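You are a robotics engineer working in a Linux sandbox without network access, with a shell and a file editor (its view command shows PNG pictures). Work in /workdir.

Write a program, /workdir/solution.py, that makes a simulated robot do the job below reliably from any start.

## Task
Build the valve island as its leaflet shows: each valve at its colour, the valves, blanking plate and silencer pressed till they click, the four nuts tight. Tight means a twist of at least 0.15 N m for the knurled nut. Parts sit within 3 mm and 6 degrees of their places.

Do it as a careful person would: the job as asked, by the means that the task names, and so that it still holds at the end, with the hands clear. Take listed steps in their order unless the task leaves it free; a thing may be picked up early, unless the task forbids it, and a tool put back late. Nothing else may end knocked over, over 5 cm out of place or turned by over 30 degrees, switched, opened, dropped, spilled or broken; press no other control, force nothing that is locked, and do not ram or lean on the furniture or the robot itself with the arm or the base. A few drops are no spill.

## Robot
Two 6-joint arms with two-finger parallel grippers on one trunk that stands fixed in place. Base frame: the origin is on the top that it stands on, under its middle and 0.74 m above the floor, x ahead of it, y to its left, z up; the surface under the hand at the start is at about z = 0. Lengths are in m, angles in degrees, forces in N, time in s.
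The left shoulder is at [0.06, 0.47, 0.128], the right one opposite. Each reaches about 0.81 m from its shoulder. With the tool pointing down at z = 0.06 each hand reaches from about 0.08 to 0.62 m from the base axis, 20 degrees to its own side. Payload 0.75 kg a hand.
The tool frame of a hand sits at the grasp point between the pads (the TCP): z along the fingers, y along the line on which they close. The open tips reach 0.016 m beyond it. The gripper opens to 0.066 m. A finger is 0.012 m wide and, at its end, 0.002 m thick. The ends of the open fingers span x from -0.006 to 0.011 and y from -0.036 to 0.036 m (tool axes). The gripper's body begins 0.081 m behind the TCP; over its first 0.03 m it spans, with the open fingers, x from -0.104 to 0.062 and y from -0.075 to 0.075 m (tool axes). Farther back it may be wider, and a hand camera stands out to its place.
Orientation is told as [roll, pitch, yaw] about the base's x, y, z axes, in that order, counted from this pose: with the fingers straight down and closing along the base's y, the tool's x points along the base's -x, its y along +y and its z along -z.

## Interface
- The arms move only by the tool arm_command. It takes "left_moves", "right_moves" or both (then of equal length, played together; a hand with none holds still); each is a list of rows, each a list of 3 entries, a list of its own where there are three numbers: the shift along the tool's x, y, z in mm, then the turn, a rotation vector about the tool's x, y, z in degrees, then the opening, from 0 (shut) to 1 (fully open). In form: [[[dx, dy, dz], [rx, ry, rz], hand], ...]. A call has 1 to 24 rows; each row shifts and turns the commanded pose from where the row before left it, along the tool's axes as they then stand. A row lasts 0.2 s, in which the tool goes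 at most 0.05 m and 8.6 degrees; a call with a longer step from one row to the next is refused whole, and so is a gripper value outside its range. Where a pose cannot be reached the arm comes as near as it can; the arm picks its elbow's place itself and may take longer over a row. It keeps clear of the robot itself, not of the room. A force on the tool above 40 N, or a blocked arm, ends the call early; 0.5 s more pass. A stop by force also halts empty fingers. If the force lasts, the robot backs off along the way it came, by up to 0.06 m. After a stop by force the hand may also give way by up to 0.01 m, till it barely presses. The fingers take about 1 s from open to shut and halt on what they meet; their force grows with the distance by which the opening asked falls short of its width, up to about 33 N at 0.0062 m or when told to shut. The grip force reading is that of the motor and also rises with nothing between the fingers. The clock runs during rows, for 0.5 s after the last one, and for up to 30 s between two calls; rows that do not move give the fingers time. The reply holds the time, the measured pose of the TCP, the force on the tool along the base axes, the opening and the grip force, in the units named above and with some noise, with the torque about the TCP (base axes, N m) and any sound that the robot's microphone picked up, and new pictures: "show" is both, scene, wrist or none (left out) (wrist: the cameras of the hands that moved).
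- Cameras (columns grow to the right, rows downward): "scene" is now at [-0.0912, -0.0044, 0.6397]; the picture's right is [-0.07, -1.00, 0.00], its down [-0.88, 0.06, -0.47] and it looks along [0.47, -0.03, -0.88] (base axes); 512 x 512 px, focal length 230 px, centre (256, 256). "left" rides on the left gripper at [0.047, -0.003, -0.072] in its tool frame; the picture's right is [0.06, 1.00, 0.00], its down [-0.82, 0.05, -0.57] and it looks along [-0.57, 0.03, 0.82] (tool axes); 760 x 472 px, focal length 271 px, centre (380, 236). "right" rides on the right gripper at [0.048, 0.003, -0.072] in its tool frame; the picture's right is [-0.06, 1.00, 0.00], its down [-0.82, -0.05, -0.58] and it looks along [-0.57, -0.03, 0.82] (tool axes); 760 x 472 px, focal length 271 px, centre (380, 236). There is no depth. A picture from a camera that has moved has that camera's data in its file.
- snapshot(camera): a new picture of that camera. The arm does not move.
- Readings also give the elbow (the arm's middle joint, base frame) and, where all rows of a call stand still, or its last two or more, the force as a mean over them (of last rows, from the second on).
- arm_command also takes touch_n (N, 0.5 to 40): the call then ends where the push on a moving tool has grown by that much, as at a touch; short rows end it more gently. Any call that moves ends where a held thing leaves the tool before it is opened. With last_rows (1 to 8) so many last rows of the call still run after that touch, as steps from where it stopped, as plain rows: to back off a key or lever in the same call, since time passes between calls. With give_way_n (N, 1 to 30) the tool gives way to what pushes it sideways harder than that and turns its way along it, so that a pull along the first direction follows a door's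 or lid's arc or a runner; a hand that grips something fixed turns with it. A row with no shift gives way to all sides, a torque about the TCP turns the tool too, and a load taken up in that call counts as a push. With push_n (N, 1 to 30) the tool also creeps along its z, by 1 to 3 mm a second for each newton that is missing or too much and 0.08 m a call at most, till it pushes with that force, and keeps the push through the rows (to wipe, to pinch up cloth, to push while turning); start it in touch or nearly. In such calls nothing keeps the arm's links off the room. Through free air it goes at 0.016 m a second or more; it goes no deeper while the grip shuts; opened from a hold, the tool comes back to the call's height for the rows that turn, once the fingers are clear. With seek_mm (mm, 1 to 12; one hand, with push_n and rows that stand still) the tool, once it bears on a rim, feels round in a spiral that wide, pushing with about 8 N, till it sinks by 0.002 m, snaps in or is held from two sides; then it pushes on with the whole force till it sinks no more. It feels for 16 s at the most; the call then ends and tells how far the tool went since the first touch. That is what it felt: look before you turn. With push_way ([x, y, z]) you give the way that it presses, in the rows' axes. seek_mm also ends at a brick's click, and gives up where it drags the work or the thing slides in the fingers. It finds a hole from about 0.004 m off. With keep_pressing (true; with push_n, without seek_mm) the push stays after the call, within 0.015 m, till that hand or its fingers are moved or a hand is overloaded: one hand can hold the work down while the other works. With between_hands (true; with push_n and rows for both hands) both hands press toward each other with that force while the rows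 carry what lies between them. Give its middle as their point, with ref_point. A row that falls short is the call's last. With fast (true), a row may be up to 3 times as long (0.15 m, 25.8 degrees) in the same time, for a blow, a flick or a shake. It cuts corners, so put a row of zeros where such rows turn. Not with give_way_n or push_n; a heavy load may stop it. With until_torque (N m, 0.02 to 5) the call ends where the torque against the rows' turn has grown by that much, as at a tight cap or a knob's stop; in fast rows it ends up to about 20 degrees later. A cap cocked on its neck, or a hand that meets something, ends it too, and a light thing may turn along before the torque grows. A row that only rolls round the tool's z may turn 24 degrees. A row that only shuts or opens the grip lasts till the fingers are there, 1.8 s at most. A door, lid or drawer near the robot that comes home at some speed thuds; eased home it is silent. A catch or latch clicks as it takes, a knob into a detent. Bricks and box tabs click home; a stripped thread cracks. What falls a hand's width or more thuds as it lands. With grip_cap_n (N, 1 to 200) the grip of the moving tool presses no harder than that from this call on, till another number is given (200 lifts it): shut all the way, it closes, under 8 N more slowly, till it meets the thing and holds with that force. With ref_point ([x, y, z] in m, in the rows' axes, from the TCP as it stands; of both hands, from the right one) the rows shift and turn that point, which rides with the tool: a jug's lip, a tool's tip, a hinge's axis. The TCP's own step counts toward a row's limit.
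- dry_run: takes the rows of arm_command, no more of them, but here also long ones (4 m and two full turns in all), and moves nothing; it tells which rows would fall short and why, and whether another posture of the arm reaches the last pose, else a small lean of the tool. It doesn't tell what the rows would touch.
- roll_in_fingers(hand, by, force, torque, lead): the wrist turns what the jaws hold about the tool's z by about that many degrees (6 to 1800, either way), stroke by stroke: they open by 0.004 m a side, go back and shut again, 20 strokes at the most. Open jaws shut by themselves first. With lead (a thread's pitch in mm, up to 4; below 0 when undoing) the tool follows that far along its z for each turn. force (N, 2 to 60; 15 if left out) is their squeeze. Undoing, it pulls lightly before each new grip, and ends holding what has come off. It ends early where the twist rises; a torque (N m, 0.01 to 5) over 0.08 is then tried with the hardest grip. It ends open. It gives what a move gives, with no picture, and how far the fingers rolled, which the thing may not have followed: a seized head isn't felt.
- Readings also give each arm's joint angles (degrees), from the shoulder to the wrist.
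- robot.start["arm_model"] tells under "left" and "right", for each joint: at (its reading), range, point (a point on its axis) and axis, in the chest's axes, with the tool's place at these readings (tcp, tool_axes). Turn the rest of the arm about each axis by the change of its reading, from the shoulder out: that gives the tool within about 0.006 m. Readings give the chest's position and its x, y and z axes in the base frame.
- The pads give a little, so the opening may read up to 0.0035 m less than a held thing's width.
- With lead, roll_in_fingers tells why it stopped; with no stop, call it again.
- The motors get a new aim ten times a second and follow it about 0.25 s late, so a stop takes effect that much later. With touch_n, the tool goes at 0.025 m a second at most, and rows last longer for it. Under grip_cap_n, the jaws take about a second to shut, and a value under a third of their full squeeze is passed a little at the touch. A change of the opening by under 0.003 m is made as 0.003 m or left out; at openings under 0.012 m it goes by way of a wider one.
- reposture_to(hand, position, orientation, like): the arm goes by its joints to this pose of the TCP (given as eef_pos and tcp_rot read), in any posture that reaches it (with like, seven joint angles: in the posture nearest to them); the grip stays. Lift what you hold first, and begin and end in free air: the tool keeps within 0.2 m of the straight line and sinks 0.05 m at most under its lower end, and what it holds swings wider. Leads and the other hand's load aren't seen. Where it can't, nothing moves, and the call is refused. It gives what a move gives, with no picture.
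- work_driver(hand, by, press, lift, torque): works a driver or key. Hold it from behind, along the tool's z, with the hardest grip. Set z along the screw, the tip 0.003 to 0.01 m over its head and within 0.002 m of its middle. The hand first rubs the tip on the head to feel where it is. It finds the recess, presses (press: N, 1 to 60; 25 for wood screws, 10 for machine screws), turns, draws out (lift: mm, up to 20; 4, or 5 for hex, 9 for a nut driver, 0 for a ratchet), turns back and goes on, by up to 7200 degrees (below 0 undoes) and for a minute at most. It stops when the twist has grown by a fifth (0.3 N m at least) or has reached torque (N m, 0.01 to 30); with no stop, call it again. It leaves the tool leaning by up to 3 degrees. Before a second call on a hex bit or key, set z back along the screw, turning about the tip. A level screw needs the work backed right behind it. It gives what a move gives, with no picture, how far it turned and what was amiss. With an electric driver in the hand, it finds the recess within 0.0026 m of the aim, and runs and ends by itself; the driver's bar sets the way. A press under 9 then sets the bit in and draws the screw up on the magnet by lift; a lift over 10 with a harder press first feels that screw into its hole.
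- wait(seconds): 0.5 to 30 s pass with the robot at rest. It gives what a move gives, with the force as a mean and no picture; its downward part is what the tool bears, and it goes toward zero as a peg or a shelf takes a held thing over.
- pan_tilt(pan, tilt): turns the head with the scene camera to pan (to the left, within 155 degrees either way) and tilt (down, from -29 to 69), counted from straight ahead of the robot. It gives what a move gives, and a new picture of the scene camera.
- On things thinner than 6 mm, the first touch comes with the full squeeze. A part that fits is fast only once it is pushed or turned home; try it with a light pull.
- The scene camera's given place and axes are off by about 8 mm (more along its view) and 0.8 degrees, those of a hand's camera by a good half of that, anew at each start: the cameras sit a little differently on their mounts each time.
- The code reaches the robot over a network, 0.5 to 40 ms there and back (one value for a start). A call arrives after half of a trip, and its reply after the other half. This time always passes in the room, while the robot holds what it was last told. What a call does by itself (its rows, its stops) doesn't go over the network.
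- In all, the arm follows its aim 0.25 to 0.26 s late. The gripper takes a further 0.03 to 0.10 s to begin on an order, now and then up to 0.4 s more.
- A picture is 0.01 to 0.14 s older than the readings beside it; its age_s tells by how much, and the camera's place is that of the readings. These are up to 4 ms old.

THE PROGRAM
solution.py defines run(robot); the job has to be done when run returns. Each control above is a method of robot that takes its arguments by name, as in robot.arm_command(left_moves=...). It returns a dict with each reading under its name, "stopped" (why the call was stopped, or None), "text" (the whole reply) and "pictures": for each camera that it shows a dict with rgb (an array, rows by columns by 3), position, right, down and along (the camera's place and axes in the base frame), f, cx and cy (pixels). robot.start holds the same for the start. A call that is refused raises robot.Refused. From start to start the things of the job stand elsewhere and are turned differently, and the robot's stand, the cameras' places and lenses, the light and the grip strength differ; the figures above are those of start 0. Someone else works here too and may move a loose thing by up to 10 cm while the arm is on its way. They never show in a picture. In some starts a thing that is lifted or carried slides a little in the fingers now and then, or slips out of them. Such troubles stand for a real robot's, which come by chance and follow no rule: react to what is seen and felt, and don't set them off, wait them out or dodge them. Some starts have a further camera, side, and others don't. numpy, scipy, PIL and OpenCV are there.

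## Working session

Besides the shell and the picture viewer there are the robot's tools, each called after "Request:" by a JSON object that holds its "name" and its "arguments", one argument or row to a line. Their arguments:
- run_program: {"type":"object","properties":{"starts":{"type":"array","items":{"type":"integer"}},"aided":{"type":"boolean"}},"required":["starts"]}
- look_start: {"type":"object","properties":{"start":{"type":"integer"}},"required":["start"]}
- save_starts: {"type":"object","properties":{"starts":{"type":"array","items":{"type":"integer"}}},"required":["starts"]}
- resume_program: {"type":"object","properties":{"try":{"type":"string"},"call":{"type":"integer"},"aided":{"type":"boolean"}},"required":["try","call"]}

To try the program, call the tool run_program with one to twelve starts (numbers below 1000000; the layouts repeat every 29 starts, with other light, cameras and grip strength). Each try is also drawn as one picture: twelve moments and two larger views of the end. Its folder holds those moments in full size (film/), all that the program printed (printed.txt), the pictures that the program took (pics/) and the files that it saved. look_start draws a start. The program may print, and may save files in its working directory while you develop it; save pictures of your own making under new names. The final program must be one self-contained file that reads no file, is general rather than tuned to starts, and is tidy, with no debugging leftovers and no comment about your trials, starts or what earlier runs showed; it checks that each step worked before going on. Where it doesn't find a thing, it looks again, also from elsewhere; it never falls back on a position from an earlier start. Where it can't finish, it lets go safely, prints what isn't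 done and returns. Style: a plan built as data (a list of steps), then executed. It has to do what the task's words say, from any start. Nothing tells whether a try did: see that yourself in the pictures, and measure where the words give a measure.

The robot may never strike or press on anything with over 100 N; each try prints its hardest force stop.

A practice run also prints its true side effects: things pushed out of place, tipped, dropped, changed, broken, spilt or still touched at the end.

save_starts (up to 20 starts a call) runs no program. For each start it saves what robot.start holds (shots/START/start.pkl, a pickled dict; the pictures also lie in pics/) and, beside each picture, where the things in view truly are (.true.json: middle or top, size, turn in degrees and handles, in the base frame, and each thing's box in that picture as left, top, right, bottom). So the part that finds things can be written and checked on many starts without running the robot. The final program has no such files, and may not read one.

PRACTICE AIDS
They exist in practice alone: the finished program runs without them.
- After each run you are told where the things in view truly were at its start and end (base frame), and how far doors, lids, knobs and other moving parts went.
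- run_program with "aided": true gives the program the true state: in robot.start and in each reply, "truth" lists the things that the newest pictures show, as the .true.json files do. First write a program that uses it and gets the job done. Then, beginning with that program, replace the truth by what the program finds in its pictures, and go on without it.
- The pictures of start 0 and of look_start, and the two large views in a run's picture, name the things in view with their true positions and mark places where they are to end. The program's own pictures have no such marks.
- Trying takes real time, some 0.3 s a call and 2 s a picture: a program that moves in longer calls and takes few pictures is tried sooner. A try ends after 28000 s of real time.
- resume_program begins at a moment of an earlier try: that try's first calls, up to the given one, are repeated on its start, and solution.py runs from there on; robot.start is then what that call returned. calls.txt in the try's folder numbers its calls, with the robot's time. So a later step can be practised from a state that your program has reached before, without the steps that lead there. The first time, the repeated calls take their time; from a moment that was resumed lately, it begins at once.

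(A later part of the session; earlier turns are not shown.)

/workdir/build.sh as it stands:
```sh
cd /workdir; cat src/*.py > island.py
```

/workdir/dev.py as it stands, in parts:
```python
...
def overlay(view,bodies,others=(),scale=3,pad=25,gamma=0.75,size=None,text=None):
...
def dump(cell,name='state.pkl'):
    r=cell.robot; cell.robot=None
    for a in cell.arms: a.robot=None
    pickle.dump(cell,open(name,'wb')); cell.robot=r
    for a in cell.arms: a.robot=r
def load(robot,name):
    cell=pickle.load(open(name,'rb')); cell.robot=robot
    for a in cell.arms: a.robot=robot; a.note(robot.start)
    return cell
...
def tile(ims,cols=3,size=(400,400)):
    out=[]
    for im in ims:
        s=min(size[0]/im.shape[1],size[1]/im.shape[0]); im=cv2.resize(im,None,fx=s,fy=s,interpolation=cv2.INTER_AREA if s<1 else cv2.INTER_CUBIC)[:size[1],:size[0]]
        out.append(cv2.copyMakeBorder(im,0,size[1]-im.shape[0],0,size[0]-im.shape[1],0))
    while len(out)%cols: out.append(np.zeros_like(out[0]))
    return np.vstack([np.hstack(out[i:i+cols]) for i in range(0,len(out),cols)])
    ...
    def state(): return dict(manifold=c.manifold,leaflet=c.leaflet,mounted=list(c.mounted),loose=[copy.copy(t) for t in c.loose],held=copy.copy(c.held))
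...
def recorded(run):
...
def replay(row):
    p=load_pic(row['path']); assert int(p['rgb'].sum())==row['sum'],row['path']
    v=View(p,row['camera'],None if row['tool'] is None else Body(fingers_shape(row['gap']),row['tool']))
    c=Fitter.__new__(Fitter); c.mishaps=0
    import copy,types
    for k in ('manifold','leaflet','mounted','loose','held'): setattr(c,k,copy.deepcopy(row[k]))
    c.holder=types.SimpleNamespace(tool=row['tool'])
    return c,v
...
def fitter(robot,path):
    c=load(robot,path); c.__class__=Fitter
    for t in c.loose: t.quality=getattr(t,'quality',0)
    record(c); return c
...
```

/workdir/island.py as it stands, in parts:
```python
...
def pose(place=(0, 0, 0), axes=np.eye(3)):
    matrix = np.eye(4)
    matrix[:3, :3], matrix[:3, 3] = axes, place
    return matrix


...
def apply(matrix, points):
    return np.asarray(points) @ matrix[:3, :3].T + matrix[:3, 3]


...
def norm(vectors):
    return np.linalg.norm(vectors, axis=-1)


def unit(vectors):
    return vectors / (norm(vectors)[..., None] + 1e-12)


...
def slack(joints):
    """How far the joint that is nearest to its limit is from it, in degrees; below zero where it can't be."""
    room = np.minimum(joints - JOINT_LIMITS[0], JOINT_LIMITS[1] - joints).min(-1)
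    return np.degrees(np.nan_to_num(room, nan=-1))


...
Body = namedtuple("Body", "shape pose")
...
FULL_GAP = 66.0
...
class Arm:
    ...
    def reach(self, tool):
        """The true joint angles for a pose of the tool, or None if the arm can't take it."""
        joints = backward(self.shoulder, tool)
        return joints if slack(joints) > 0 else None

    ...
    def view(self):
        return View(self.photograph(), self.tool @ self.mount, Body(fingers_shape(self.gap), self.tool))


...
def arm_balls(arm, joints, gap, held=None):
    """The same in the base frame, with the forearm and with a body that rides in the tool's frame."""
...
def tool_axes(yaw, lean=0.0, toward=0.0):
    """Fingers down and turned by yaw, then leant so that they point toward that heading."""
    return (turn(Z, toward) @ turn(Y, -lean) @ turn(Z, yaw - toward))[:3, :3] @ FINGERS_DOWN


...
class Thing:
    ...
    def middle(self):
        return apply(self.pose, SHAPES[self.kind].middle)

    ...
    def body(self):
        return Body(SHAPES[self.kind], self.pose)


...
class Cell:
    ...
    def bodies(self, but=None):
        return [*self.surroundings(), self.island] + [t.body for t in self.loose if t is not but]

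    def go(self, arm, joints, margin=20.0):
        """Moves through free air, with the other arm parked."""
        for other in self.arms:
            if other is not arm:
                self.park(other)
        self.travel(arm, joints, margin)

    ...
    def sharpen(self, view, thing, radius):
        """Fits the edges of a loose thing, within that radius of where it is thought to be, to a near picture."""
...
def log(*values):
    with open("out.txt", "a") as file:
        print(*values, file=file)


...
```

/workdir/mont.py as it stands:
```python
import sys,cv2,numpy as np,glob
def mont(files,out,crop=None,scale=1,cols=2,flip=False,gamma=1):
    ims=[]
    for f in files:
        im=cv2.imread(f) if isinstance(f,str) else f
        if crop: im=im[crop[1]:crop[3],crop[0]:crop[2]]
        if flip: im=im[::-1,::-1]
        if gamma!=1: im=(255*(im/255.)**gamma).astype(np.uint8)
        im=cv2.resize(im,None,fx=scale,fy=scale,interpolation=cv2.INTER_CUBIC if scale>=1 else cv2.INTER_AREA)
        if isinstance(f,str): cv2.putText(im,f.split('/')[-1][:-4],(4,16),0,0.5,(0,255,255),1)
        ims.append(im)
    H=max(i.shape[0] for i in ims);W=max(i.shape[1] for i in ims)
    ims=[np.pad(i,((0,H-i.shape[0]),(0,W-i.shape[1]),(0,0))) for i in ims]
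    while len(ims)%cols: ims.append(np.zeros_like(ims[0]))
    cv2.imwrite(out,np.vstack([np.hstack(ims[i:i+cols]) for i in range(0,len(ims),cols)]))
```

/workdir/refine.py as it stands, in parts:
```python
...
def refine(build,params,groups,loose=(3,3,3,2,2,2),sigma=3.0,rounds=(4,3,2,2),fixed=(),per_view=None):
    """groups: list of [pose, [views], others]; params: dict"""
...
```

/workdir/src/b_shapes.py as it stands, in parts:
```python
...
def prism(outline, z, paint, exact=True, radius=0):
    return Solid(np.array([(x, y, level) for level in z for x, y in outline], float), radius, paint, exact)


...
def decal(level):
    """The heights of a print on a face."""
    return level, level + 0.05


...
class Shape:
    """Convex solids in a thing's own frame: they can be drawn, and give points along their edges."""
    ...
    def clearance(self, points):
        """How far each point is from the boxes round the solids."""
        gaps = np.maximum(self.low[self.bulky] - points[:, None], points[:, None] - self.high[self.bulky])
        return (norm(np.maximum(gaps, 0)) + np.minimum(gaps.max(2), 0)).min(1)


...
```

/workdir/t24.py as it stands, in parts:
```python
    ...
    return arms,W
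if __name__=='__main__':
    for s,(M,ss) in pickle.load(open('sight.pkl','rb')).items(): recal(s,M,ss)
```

```bash
cd /workdir && cat > t32.py <<'EOF'
from dev import *
rows=recorded('runs/026_start23')
ims=[]
for i in (2,3,4,8,9,10,14,15,16):
    c,v=replay(rows[i])
    b=Body(c.held.body.shape,rows[i]['tool']@c.held.pose)
    ims.append(overlay(v,[b],c.bodies(),pad=45,size=(500,400),text=str(i)))
cv2.imwrite('v/a.png',tile(ims,3,(500,400)))
EOF
python t32.py
```

```text
(no output)
```

View /workdir/v/a.png

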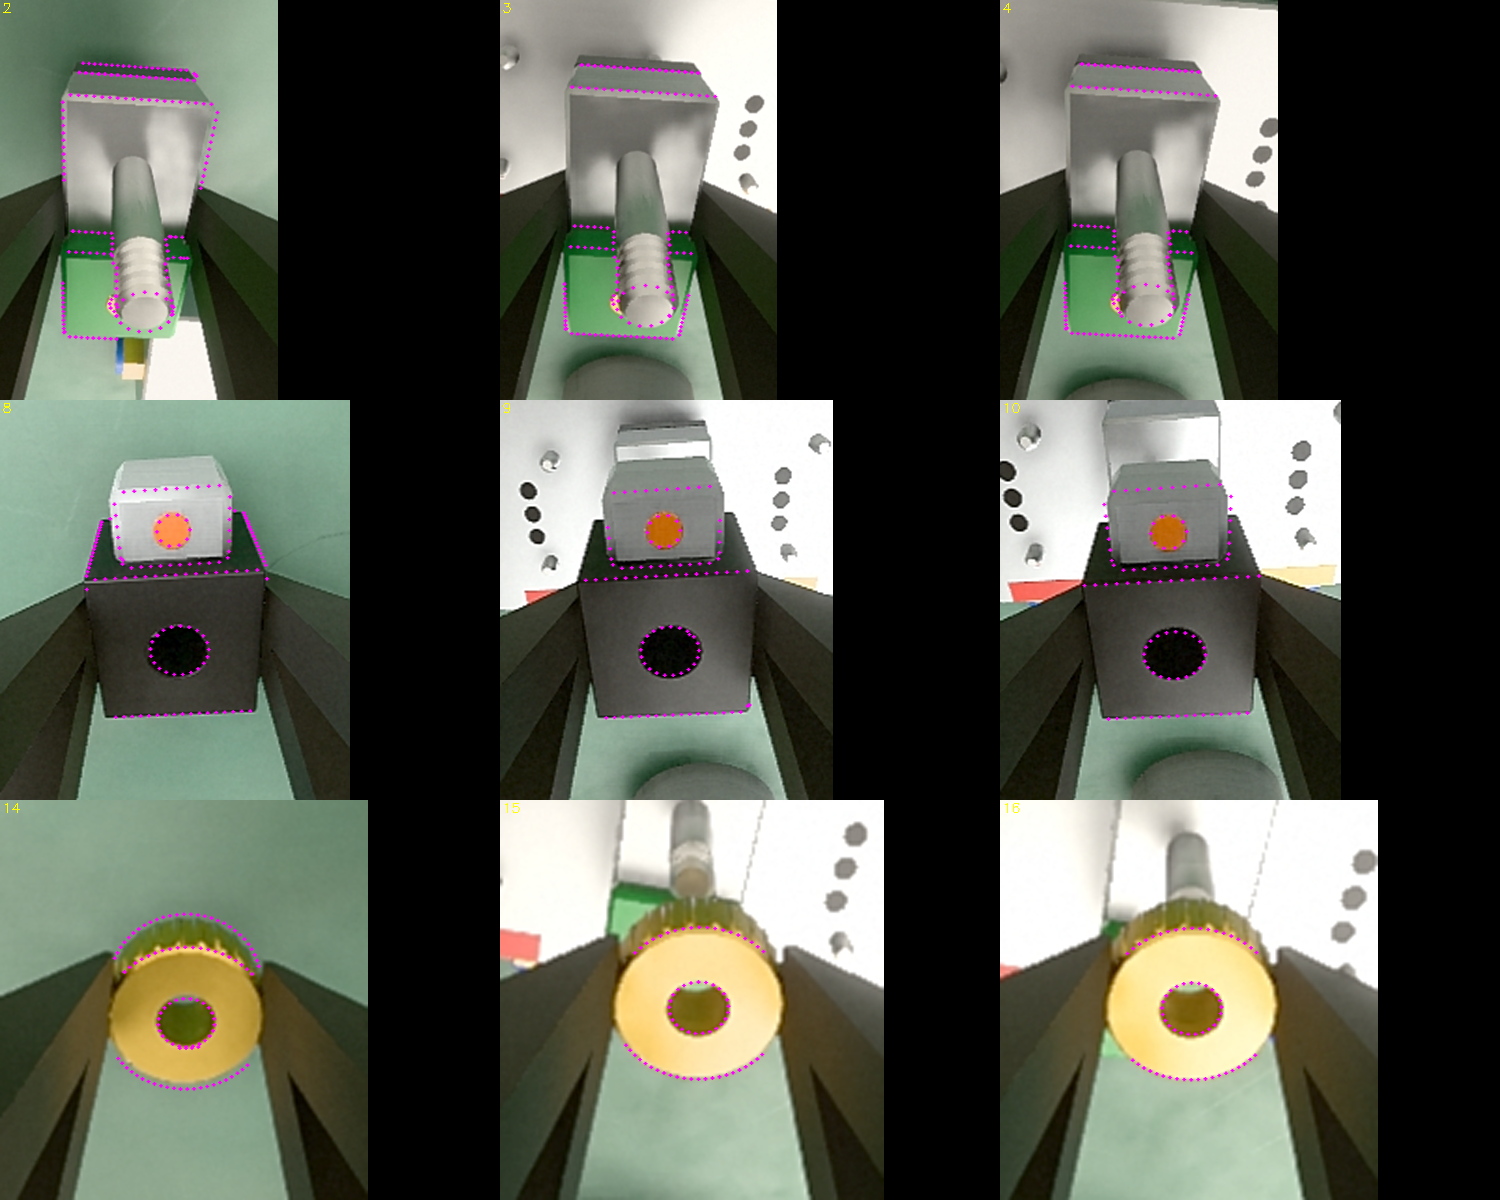

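```bash
cd /workdir && cat refine.py | head -70; python - <<'EOF'
import json,glob,collections
S=collections.defaultdict(set)
for f in glob.glob('shots/*/pics/*scene*.true.json'):
    j=json.load(open(f))
    for t in (j if isinstance(j,list) else j.get('things',[])):
        S[t['name']].add(tuple(t.get('size',())))
for k,v in S.items(): print(k,sorted(v)[:6],len(v))
print(json.dumps(j)[:900])
EOF
```

```text
from dev import *
from scipy.spatial import cKDTree
from scipy.sparse import lil_matrix
def refine(build,params,groups,loose=(3,3,3,2,2,2),sigma=3.0,rounds=(4,3,2,2),fixed=(),per_view=None):
    """groups: list of [pose, [views], others]; params: dict"""
    names=[n for n in params if n not in fixed]; p0=np.array([params[n] for n in names],float); p=p0.copy()
    mk=lambda p: build(**{**params,**dict(zip(names,p))})
    for reach in rounds:
        S=mk(p); D=[mk(p+0.01*e) for e in np.eye(len(p))]
        nv=sum(len(g[1]) for g in groups)
        N=len(p)+6*len(groups)+3*nv; A=[];b=[];w=[];qs=[];vi=0
        for gi,(W,views,others) in enumerate(groups):
            for v in views:
                vi+=1
                pts,tan,ch=visible_edges(v,[Body(S,W)]+list(others)+v.hiding,1)
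                if len(pts)<10: continue
                rows=S.outline(apply(inverse(W),v.eye)); loc=apply(inverse(W),pts)
                own=rows[cKDTree(rows[:,:6]).query(np.c_[loc,tan@W[:3,:3]])[1],6].astype(int)
                share=(loc-S.low[own])/(S.high[own]-S.low[own])
                px=v.pixels(pts); ac=unit(v.pixels(pts+0.1*tan)-px)@np.array([[0,1],[-1,0]])
                off,st=nearest_edges(v,px,ac,ch,reach)
                J=np.zeros((len(pts),N))
                for k,d in enumerate(D): J[:,k]=((v.pixels(apply(W,d.low[own]+share*(d.high[own]-d.low[own])))-px)*ac).sum(1)/0.01
                for k,e in enumerate(np.eye(6)*1e-4): J[:,len(p)+6*gi+k]=((v.pixels(apply(W@as_pose(e),loc))-px)*ac).sum(1)*1e4
                for k,e in enumerate(np.eye(3)*1e-2): J[:,len(p)+6*len(groups)+3*(vi-1)+k]=((v.pixels(pts+e)-px)*ac).sum(1)*1e2
                A.append(J.astype(np.float32));b.append(off);w.append(st);qs.append(np.mean((abs(off)<1)&(st>.25)))
        A=np.vstack(A);b=np.concatenate(b);w=np.concatenate(w)
        pri=np.r_[np.full(len(p),1/sigma**2),np.tile(1/np.r_[loose[:3],np.radians(loose[3:])]**2,len(groups)),np.full(3*nv,1/(per_view or 1e-3)**2)]
        x=np.zeros(N)
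        for width in (reach,reach/2,reach/3,reach/4):
            ww=(w/(1+((A@x-b)/width)**2)**2).astype(np.float32); H=(A.T@(A*ww[:,None])).astype(float)+np.diag(pri)
            g=A.T@(ww*b); g[:len(p)]+=(p0-p)/sigma**2; x=np.linalg.solve(H,g)
        p=p+x[:len(p)]
        for gi,g in enumerate(groups): g[0]=g[0]@as_pose(x[len(p)+6*gi:][:6])
    sd=np.sqrt(np.diag(np.linalg.inv(H)))[:len(p)]
    print('quality',np.percentile(qs,[0,10,50]),' '.join(f'{n}={a:.2f}({s:.2f})' for n,a,s in zip(names,p,sd)))
    return {**params,**dict(zip(names,p))}
def ortho(view,frame,u,v,res=0.1,grid=5,gamma=0.7):
    """frame: pose whose xy plane is shown"""
    us=np.arange(u[0],u[1],res);vs=np.arange(v[1],v[0],-res)
    P=np.stack([*np.meshgrid(us,vs),np.zeros((len(vs),len(us)))],-1)
    im=np.clip(view.colours(view.pixels(apply(frame,P))),0,255)[...,::-1]
    im=np.ascontiguousarray((255*(im/255)**gamma).astype(np.uint8))
    for a in np.arange(np.ceil(u[0]/grid)*grid,u[1],grid):
        for c in np.arange(np.ceil(v[0]/grid)*grid,v[1],grid):
            cv2.circle(im,(int((a-u[0])/res),int((v[1]-c)/res)),3 if a==0 or c==0 else 1,(255,0,255),-1)
    return im
valve manifold [(0.319, 0.09, 0.05)] 1
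solenoid coil [(0.028, 0.04, 0.028)] 1
red valve [(0.03, 0.06, 0.072)] 1
knurled nut [(0.023, 0.023, 0.014)] 1
green valve [(0.03, 0.06, 0.072)] 1
yellow valve [(0.03, 0.06, 0.072)] 1
blue valve [(0.03, 0.06, 0.072)] 1
silencer [(0.018, 0.018, 0.054)] 1
blanking plate [(0.03, 0.06, 0.02)] 1
valve island leaflet [(0.42, 0.193, 0.265)] 1
silencer holder [(0.05, 0.044, 0.018)] 1
push fittings carton [(0.12, 0.09, 0.05)] 1
gaskets carton [(0.14, 0.1, 0.07)] 1
{"time_s": 0.0, "things": [{"name": "valve manifold", "centre": [0.317, 0.012, 0.025], "size": [0.319, 0.09, 0.05], "yaw": -2.0, "tilt": 0, "foot_top_z": [0.0, 0.05], "box": [224, 208, 253, 287]}, {"name": "solenoid coil", "centre": [0.257, -0.124, 0.014], "size": [0.028, 0.04, 0.028], "yaw": 128.0, "tilt": 0, "foot_top_z": [0.0, 0.028], "box": [270, 249, 283, 262]}, {"name": "solenoid coil", "centre": [0.443, -0.396, 0.014], "size": [0.028, 0.04, 0.028], "yaw": 114.0, "tilt": 0, "foot_top_z": [0.0, 0.028], "box": [330, 205, 343, 217]}, {"name": "solenoid coil", "centre": [0.271, -0.466, 0.014], "size": [0.028, 0.04, 0.028], "yaw": -175.0, "tilt": 0, "foot_top_z": [0.0, 0.028], "box": [361, 241, 377, 252]}, {"name": "solenoid coil", "centre": [0.384, -0.304, 0.014], "size": [0.028, 0.04, 0.028], "yaw": -167.0, "tilt": 0, "foot_top_z": [0.0, 0.028], "box": [312, 219, 325, 230]}, {"name": 
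```

```bash
cd /workdir && sh build.sh && cat > solution.py <<'EOF'
import sys; sys.path.insert(0,'/workdir')
from dev import *
def run(robot):
    c=fitter(robot,'/workdir/runs/025_start23/state.pkl')
    for t in c.loose: log(t.kind,t.middle.round(),round(t.likeness,2),t.pose[:3,2].round(1))
    rnd=np.random.default_rng(0)
    for side,kind in (('left','nut'),('left','green valve'),('right','coil'),('right','blanking plate'),('right','silencer')):
        arm=[a for a in c.arms if a.side==side][0]
        t=min([t for t in c.loose if t.kind==kind],key=lambda t:abs(norm(t.middle-arm.shoulder)-360))
        log('THING',kind,t.middle)
        post=[]
        for _ in range(1500):
            axes=tool_axes(rnd.uniform(0,360),rnd.uniform(0,55),rnd.uniform(0,360))
            tool=pose(t.middle-axes@(np.array([47,0,-72])+rnd.uniform(95,125)*unit(np.array([-0.4,0,1]))),axes)
            q=arm.reach(tool)
            if q is not None and slack(q)>5 and clearance(arm_balls(arm,q,FULL_GAP),c.bodies())>10: post.append((q,unit(apply(tool,[47,0,-72])-t.middle)))
            if len(post)>150: break
        ch=[post[0]]
        while len(ch)<9: ch.append(max(post,key=lambda p:min(norm(p[1]-o[1]) for o in ch)))
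        for q,_ in sorted(ch,key=lambda p:p[0][5]):
            try: c.go(arm,q)
            except Trouble as e: log(e); continue
            arm.view()
    dump(c)
EOF
```

```text
(no output)
```

Request:
{"name": "resume_program", "arguments": {
  "try": "025_start23",
  "call": 53,
  "aided": true
}}

```text
start 23: the program ran to its end; ended at 372 s after 111 calls; force stops 0; side effects: none; picture: runs/027_start23/film.png
truly, at the start (base frame, m): valve manifold middle [0.204, -0.091, 0.025], turned -103.0 degrees; solenoid coil middle [0.393, -0.16, 0.014], turned 45.0 degrees; solenoid coil middle [0.29, -0.352, 0.014], turned -27.0 degrees; solenoid coil middle [0.333, -0.277, 0.014], turned 70.0 degrees; solenoid coil middle [0.054, -0.176, 0.014], turned 89.0 degrees; red valve middle [0.295, 0.29, 0.036], turned -83.0 degrees; knurled nut middle [0.344, 0.137, 0.007], turned -50.0 degrees; green valve middle [0.338, 0.044, 0.036], turned -105.0 degrees; knurled nut middle [0.377, 0.194, 0.007], turned 81.0 degrees; yellow valve middle [0.087, 0.231, 0.015], turned 129.0 degrees; knurled nut middle [0.497, 0.267, 0.007], turned 114.0 degrees; blue valve middle [0.197, 0.258, 0.015], turned -166.0 degrees; knurled nut middle [0.296, 0.403, 0.007], turned 147.0 degrees; silencer middle [0.417, -0.486, 0.009], turned 167.0 degrees; blanking plate middle [0.462, -0.318, 0.01], turned -22.0 degrees; valve island leaflet middle [0.627, -0.026, 0.133], turned -87.0 degrees
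truly, at the end (base frame, m): valve manifold middle [0.204, -0.091, 0.025], turned -103.0 degrees; solenoid coil middle [0.393, -0.16, 0.014], turned 45.0 degrees; solenoid coil middle [0.29, -0.352, 0.014], turned -27.0 degrees; solenoid coil middle [0.333, -0.277, 0.014], turned 70.0 degrees; solenoid coil middle [0.054, -0.176, 0.014], turned 89.0 degrees; red valve middle [0.295, 0.29, 0.036], turned -83.0 degrees; knurled nut middle [0.344, 0.137, 0.007], turned -50.0 degrees; green valve middle [0.338, 0.044, 0.036], turned -105.0 degrees; knurled nut middle [0.377, 0.194, 0.007], turned 81.0 degrees; yellow valve middle [0.087, 0.231, 0.015], turned 129.0 degrees; knurled nut middle [0.497, 0.267, 0.007], turned 114.0 degrees; blue valve middle [0.197, 0.258, 0.015], turned -166.0 degrees; knurled nut middle [0.296, 0.403, 0.007], turned 147.0 degrees; silencer middle [0.417, -0.486, 0.009], turned 167.0 degrees; blanking plate middle [0.462, -0.318, 0.01], turned -22.0 degrees; silencer holder middle [0.38, -0.405, 0.009], turned -90.0 degrees
```

```bash
cd /workdir && grep -v '#view' runs/027_start23/out.txt; cat > t33.py <<'EOF'
from dev import *
rows=recorded('runs/027_start23'); print(len(rows))
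log_=open('runs/027_start23/out.txt').read().split('THING')[1:]
import re
G={}
for blk in log_:
    kind=blk.split('[')[0].strip(); mid=np.array(blk.split('[')[1].split(']')[0].split(),float)
    G[kind]=(mid,[int(x) for x in re.findall(r'#view (\d+)',blk)])
pickle.dump(G,open('metro.pkl','wb'))
for kind in sys.argv[1:]:
    mid,idx=G[kind]; ims=[]
    for i in idx:
        c,v=replay(rows[i]); t=min(c.loose,key=lambda t:norm(t.middle-mid))
        c.sharpen(v,t,8); c.sharpen(v,t,2)
        ims.append(overlay(v,[t.body],c.bodies(but=t),pad=20,size=(330,300),text=f'{i} {t.quality:.2f}'))
    cv2.imwrite(f'v/{kind.split()[-1]}.png',tile(ims,5,(330,300)))
EOF
python t33.py nut coil 'blanking plate' silencer 'green valve'; python -c "
import cv2,numpy as np
cv2.imwrite('/workdir/v/a.png',np.vstack([cv2.imread('/workdir/v/%s.png'%k) for k in ('nut','coil')]))
cv2.imwrite('/workdir/v/b.png',np.vstack([cv2.imread('/workdir/v/%s.png'%k) for k in ('plate','silencer')]))"
```

```text
yellow valve [ 88. 233.  15.] 0.8 [-0.1 -1.   0. ]
red valve [294. 294.  36.] 0.88 [-0. -0.  1.]
green valve [338.  48.  36.] 0.73 [-0.  0.  1.]
holder [ 385. -400.    9.] 0.88 [-0.  0.  1.]
blanking plate [ 467. -312.   10.] 0.86 [-0. -0.  1.]
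coil [ 295. -347.   14.] 0.89 [-0. -0.  1.]
coil [ 399. -155.   14.] 0.84 [ 0. -0.  1.]
coil [  57. -173.   14.] 0.87 [0. 0. 1.]
coil [ 336. -272.   14.] 0.87 [ 0. -0.  1.]
nut [499. 271.   7.] 0.87 [-0. -0.  1.]
silencer [ 425. -483.    9.] 0.89 [-1.   0.3  0. ]
nut [296. 406.   7.] 0.81 [ 0. -0.  1.]
nut [378. 198.   7.] 0.86 [-0. -0.  1.]
nut [346. 140.   7.] 0.88 [-0. -0.  1.]
blue valve [197. 261.  15.] 0.82 [ 0.9 -0.5  0. ]
THING nut [378.46 198.     7.  ]
THING green valve [338.    47.54  35.75]
THING coil [ 336.36 -271.56   14.  ]
THING blanking plate [ 467.17 -312.11   10.03]
THING silencer [ 424.86 -482.87    9.  ]
45
```

View /workdir/v/a.png

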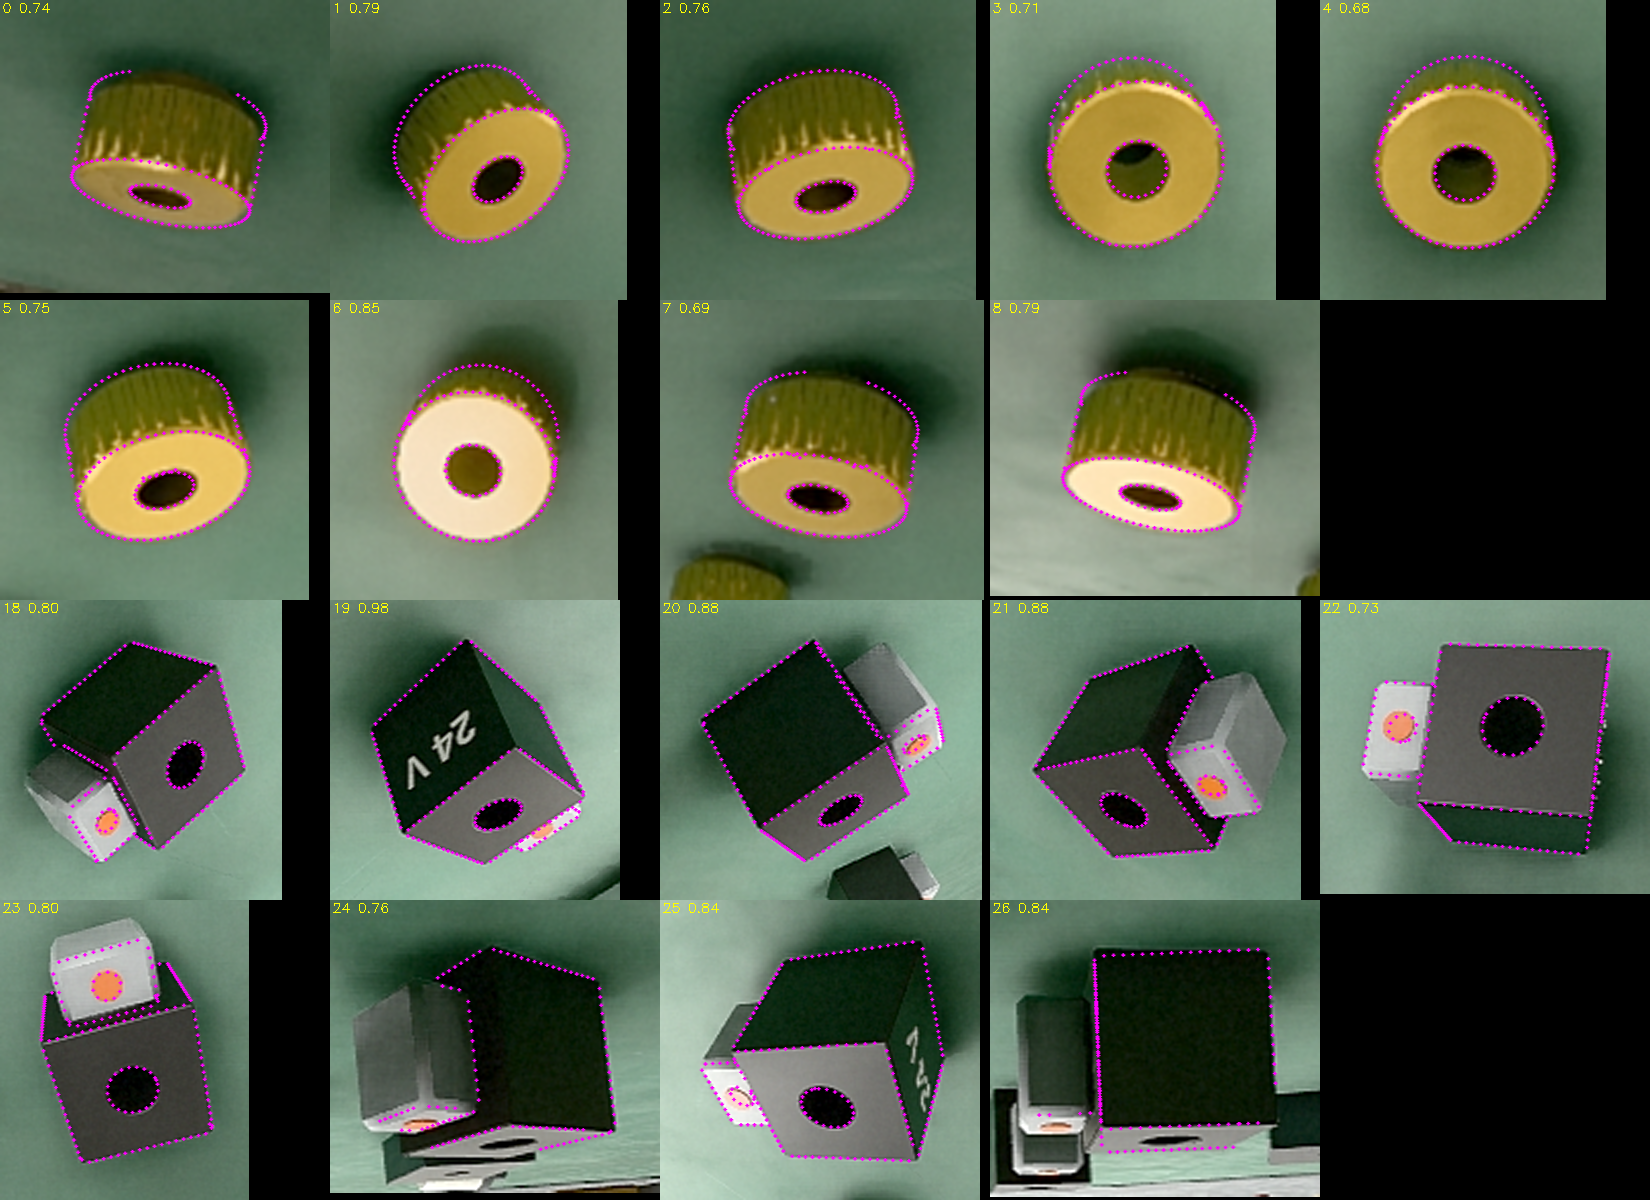

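View /workdir/v/b.png

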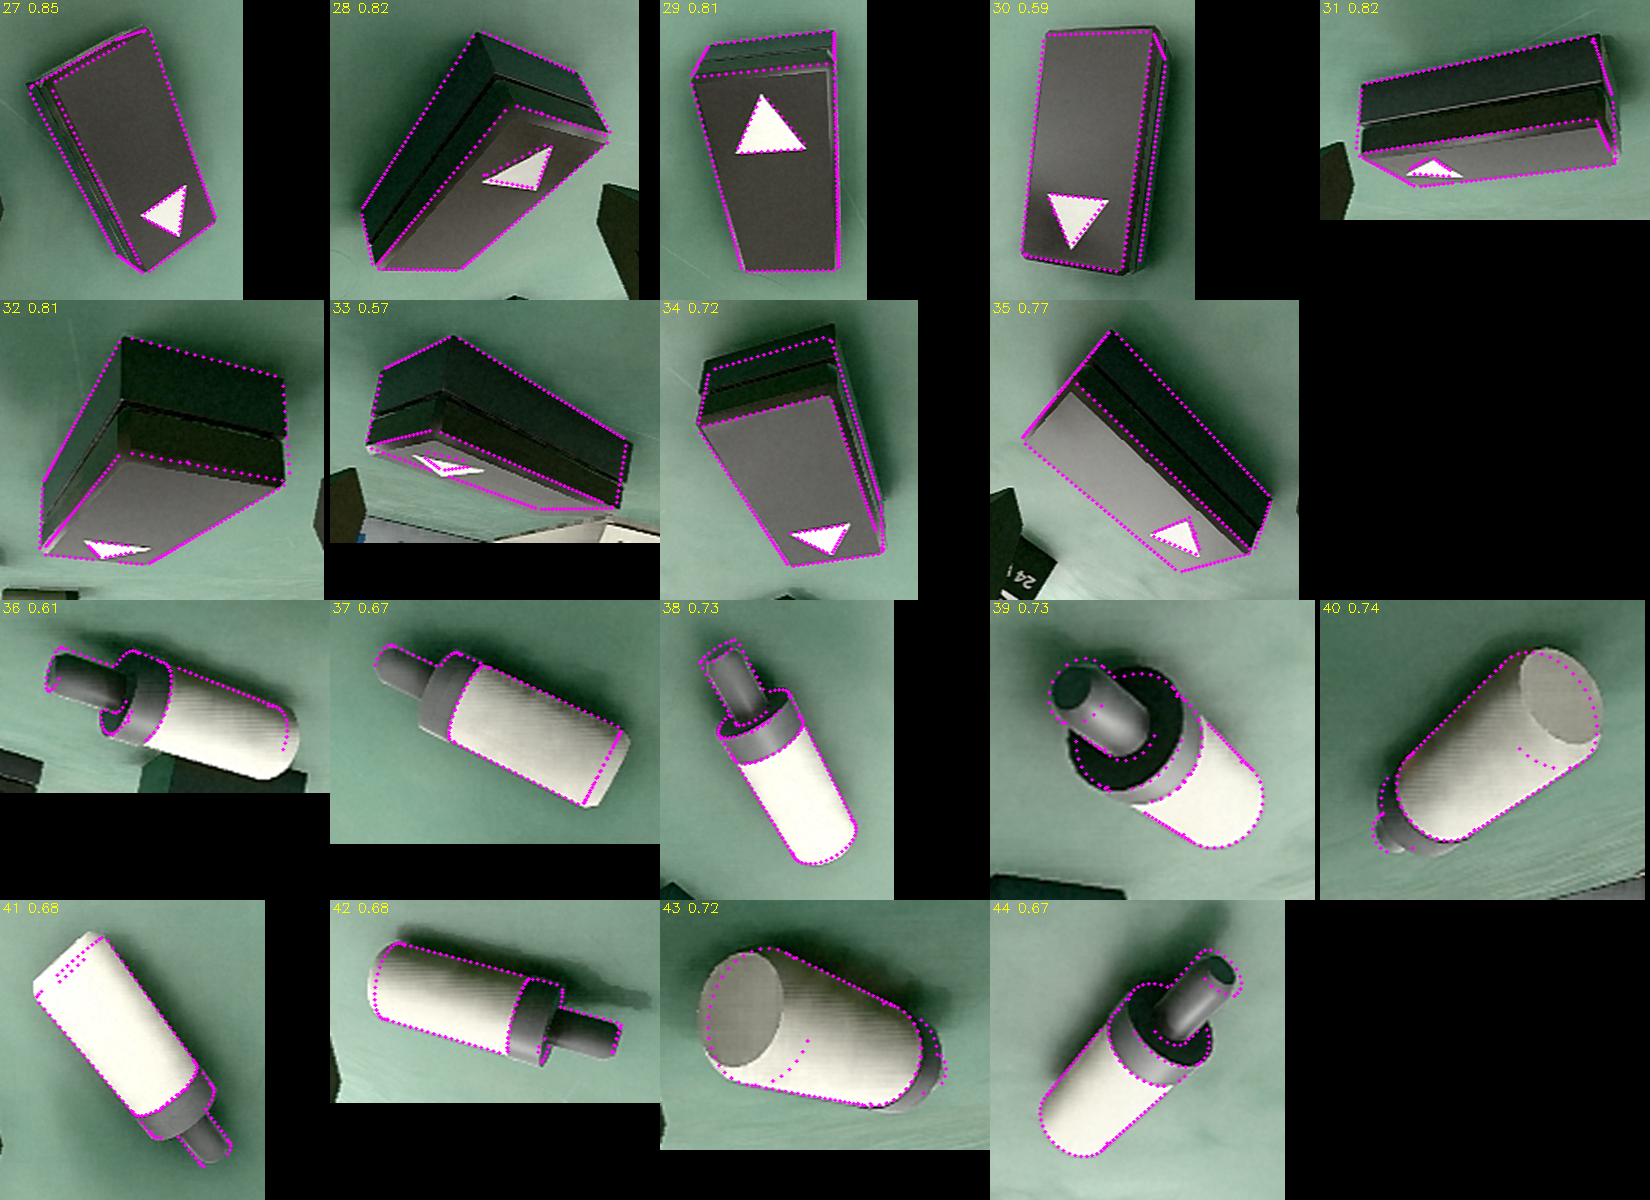

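```bash
cd /workdir && cat > t34.py <<'EOF'
from refine import *
rows=recorded('runs/027_start23'); G=pickle.load(open('metro.pkl','rb'))
def group(kind):
    mid,idx=G[kind]; vs=[]; ps=[]
    for i in idx:
        c,v=replay(rows[i]); t=min(c.loose,key=lambda t:norm(t.middle-mid)); c.sharpen(v,t,8); c.sharpen(v,t,2); vs.append(v); ps.append(t.middle)
    print(kind,np.round(np.array(ps)-np.median(ps,0),1).tolist())
    W=t.pose.copy(); W[:3,3]+=np.median(ps,0)-t.middle
    return [W,vs,[]]
def nutS(r,z0,z1,rh,zh): return Shape([rod(0,0,r,(z0,z1),'brass'),rod(0,0,8,(0,z0),'brass',False),rod(0,0,rh,decal(zh),'hole')],0.7)
def coilS(w,d,h,rh,pw,py,p0,p1,dy,dr,dz): return Shape([box((-w,w),(-d,d),(0,h),'black'),rod(0,0,rh,decal(h),'hole'),box((-pw,pw),(d,py),(p0,p1),'grey'),rod(0,dy,dr,decal(dz),'orange')],1.0)
if __name__=='__main__':
    g=group('nut'); refine(nutS,dict(r=11.4,z0=3,z1=14,rh=3.9,zh=14.05),[g],loose=(2,2,2,1,1,.01),per_view=0.3,fixed=('z1','zh'),rounds=(5,4,3,2,2)); print(g[0][:3,2:].T)
    g=group('coil'); refine(coilS,dict(w=13.9,d=13.9,h=28,rh=4.9,pw=8.5,py=25.8,p0=5,p1=24.3,dy=19.6,dr=2.5,dz=24.6),[g],loose=(2,2,2,1,1,2),per_view=0.3,rounds=(5,4,3,2,2)); print(g[0][:3,2:].T)
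EOF
python t34.py
```

```text
nut [[-6.0, -0.7, 0.6], [2.2, -2.5, 0.3], [-0.6, -2.3, -0.4], [-0.1, -1.6, -0.0], [0.0, 0.5, 0.0], [-0.7, 1.3, -0.3], [1.4, 0.0, 0.7], [1.5, 3.2, 0.2], [4.4, 1.0, -0.1]]
quality [0.7  0.75 0.81] r=11.42(0.03) z0=3.67(0.08) rh=4.09(0.04)
[[ -0.    -0.01   1.  ]
 [377.97 197.99  -3.39]]
coil [[-0.6, -0.1, -0.7], [0.0, 0.6, 0.2], [1.1, 0.3, 0.0], [1.2, 0.1, -0.5], [0.5, 0.2, 0.4], [-0.4, -0.2, 0.0], [-0.1, -1.0, -0.4], [-0.7, 0.0, 0.3], [0.8, -3.2, -0.6]]
quality [0.41 0.46 0.56] w=13.85(0.03) d=13.91(0.03) h=27.86(0.06) rh=5.07(0.04) pw=8.11(0.09) py=25.72(0.12) p0=5.11(0.21) p1=24.54(0.11) dy=19.94(0.09) dr=2.76(0.06) dz=25.45(0.12)
[[  -0.01    0.      1.  ]
 [ 342.84 -274.52    1.17]]
```

```bash
cd /workdir && cat runs/025_start23/solution.py; cat > t35.py <<'EOF'
from t34 import *
def silS(r0,z1,r1,z2,r2,L): return Shape([rod(0,0,r0,(0,z1),'collar'),rod(0,0,r1,(z1,z2),'collar'),rod(0,0,r2,(z2,L),'white')],1.0)
def plateS(w,d,h,aw,a0,a1,az): return Shape([box((-w,w),(-d,d),(0,h),'black'),prism([(-aw,a0),(aw,a0),(0.05,a1),(-0.05,a1)],decal(az),'white')],1.0)
def valveS(w,d,h0,h1,cw,c0,c1,ch,by,br,bz,sy,sr,tr,st): return Shape([box((-w,w),(-d,d),(0,h0),"black"), box((-w,w),(-d,d),(h0,h1), "silver"),box((-15.1, 15.1), (-30.1, -19.5), (13, 30.5), 'green', False),box((-cw,cw),(c0,c1),(h1,ch),'green'), rod(0,by,br, decal(bz), "brass"),rod(0,sy,sr,(h1, 60), "steel"), rod(0,sy,tr,(60,st), "steel")], 1.0)
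ims=[]
g=group('silencer'); p=refine(silS,dict(r0=4,z1=16,r1=9,z2=22,r2=9,L=54),[g],loose=(3,3,3,2,2,.01),per_view=0.3,rounds=(9,7,5,4,3,2,2)); print(g[0][:3,2:].T, apply(g[0],[0,0,27]))
ims+=[overlay(v,[Body(silS(**p),g[0])],pad=20,size=(330,300)) for v in g[1][:5]]
g=group('blanking plate'); p=refine(plateS,dict(w=14.8,d=29.9,h=19.3,aw=8.5,a0=-12,a1=-25.5,az=20),[g],loose=(3,3,3,1,1,2),per_view=0.3,rounds=(6,5,4,3,2,2)); print(g[0][:3,2:].T)
ims+=[overlay(v,[Body(plateS(**p),g[0])],pad=20,size=(330,300)) for v in g[1][:5]]
g=group('green valve'); p=refine(valveS,dict(w=15,d=30,h0=11.6,h1=31.6,cw=14.7,c0=-29.6,c1=-1.3,ch=39.7,by=-16,br=3.3,bz=40.3,sy=14,sr=4.3,tr=3.6,st=71.5),[g],loose=(3,3,3,1,1,2),per_view=0.3,rounds=(6,5,4,3,2,2)); print(g[0][:3,2:].T)
ims+=[overlay(v,[Body(valveS(**p),g[0])],pad=20,size=(330,300)) for v in g[1][:5]]
cv2.imwrite('v/a.png',tile(ims,5,(330,300)))
EOF
python t35.py
```

```text
import sys; sys.path.insert(0,'/workdir')
from dev import *
def run(robot):
    t=time.process_time()
    c=Cell(robot); v=c.overview(); c.find_manifold(v); c.find_leaflet(v)
    c.measure_arms(); v=c.overview(); c.correct_head(v); c.find_leaflet(v); c.survey(v); log('cpu',time.process_time()-t)
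    log('shoulders',[a.shoulder for a in c.arms],'manifold',c.manifold[:3,3],heading(c.manifold[:3,0]))
    dump(c)
silencer [[0.0, 7.2, 1.0], [3.7, 2.6, -0.7], [-0.6, 0.4, -0.3], [-6.0, 2.2, 0.0], [7.6, 0.0, 1.8], [1.6, -3.0, -1.2], [-2.8, -7.2, 0.4], [5.8, -6.2, 1.6], [-4.4, -2.2, -0.4]]
quality [0.28 0.43 0.57] r0=3.42(0.08) z1=13.81(0.12) r1=8.68(0.05) z2=21.06(0.11) r2=8.51(0.02) L=52.34(0.17)
[[  -0.97    0.22   -0.02]
 [ 449.56 -487.55   13.1 ]] [ 423.25 -481.53   12.44]
blanking plate [[0.0, -1.6, -1.6], [0.0, 0.0, 1.1], [0.2, -0.2, 0.9], [-2.3, 1.1, -3.1], [1.0, -3.0, 0.0], [-0.7, 0.0, 0.9], [5.8, 0.0, -0.2], [-3.9, -3.9, -2.2], [-0.6, 0.3, 1.2]]
quality [0.27 0.46 0.56] w=14.75(0.03) d=29.85(0.05) h=19.39(0.07) aw=8.26(0.14) a0=-11.79(0.07) a1=-25.15(0.20) az=20.66(0.09)
[[   0.01   -0.01    1.  ]
 [ 466.61 -313.05    2.14]]
green valve [[-0.4, -0.6, 0.2], [-2.3, 0.1, 1.8], [-0.3, -0.3, 0.0], [-0.2, 0.0, -0.5], [0.8, 0.4, -0.8], [0.3, 0.0, -0.8], [0.0, -0.1, -0.5], [3.5, 2.2, 2.4], [1.1, -0.5, 0.0]]
quality [0.44 0.45 0.71] w=14.91(0.03) d=29.96(0.05) h0=11.45(0.06) h1=31.51(0.09) cw=14.02(0.04) c0=-29.71(0.08) c1=-2.59(0.07) ch=41.06(0.09) by=-16.14(0.08) br=3.93(0.05) bz=41.78(0.10) sy=14.01(0.09) sr=4.35(0.09) tr=3.88(0.05) st=71.88(0.13)
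[[  0.01   0.     1.  ]
 [339.56  48.09  -2.36]]
```

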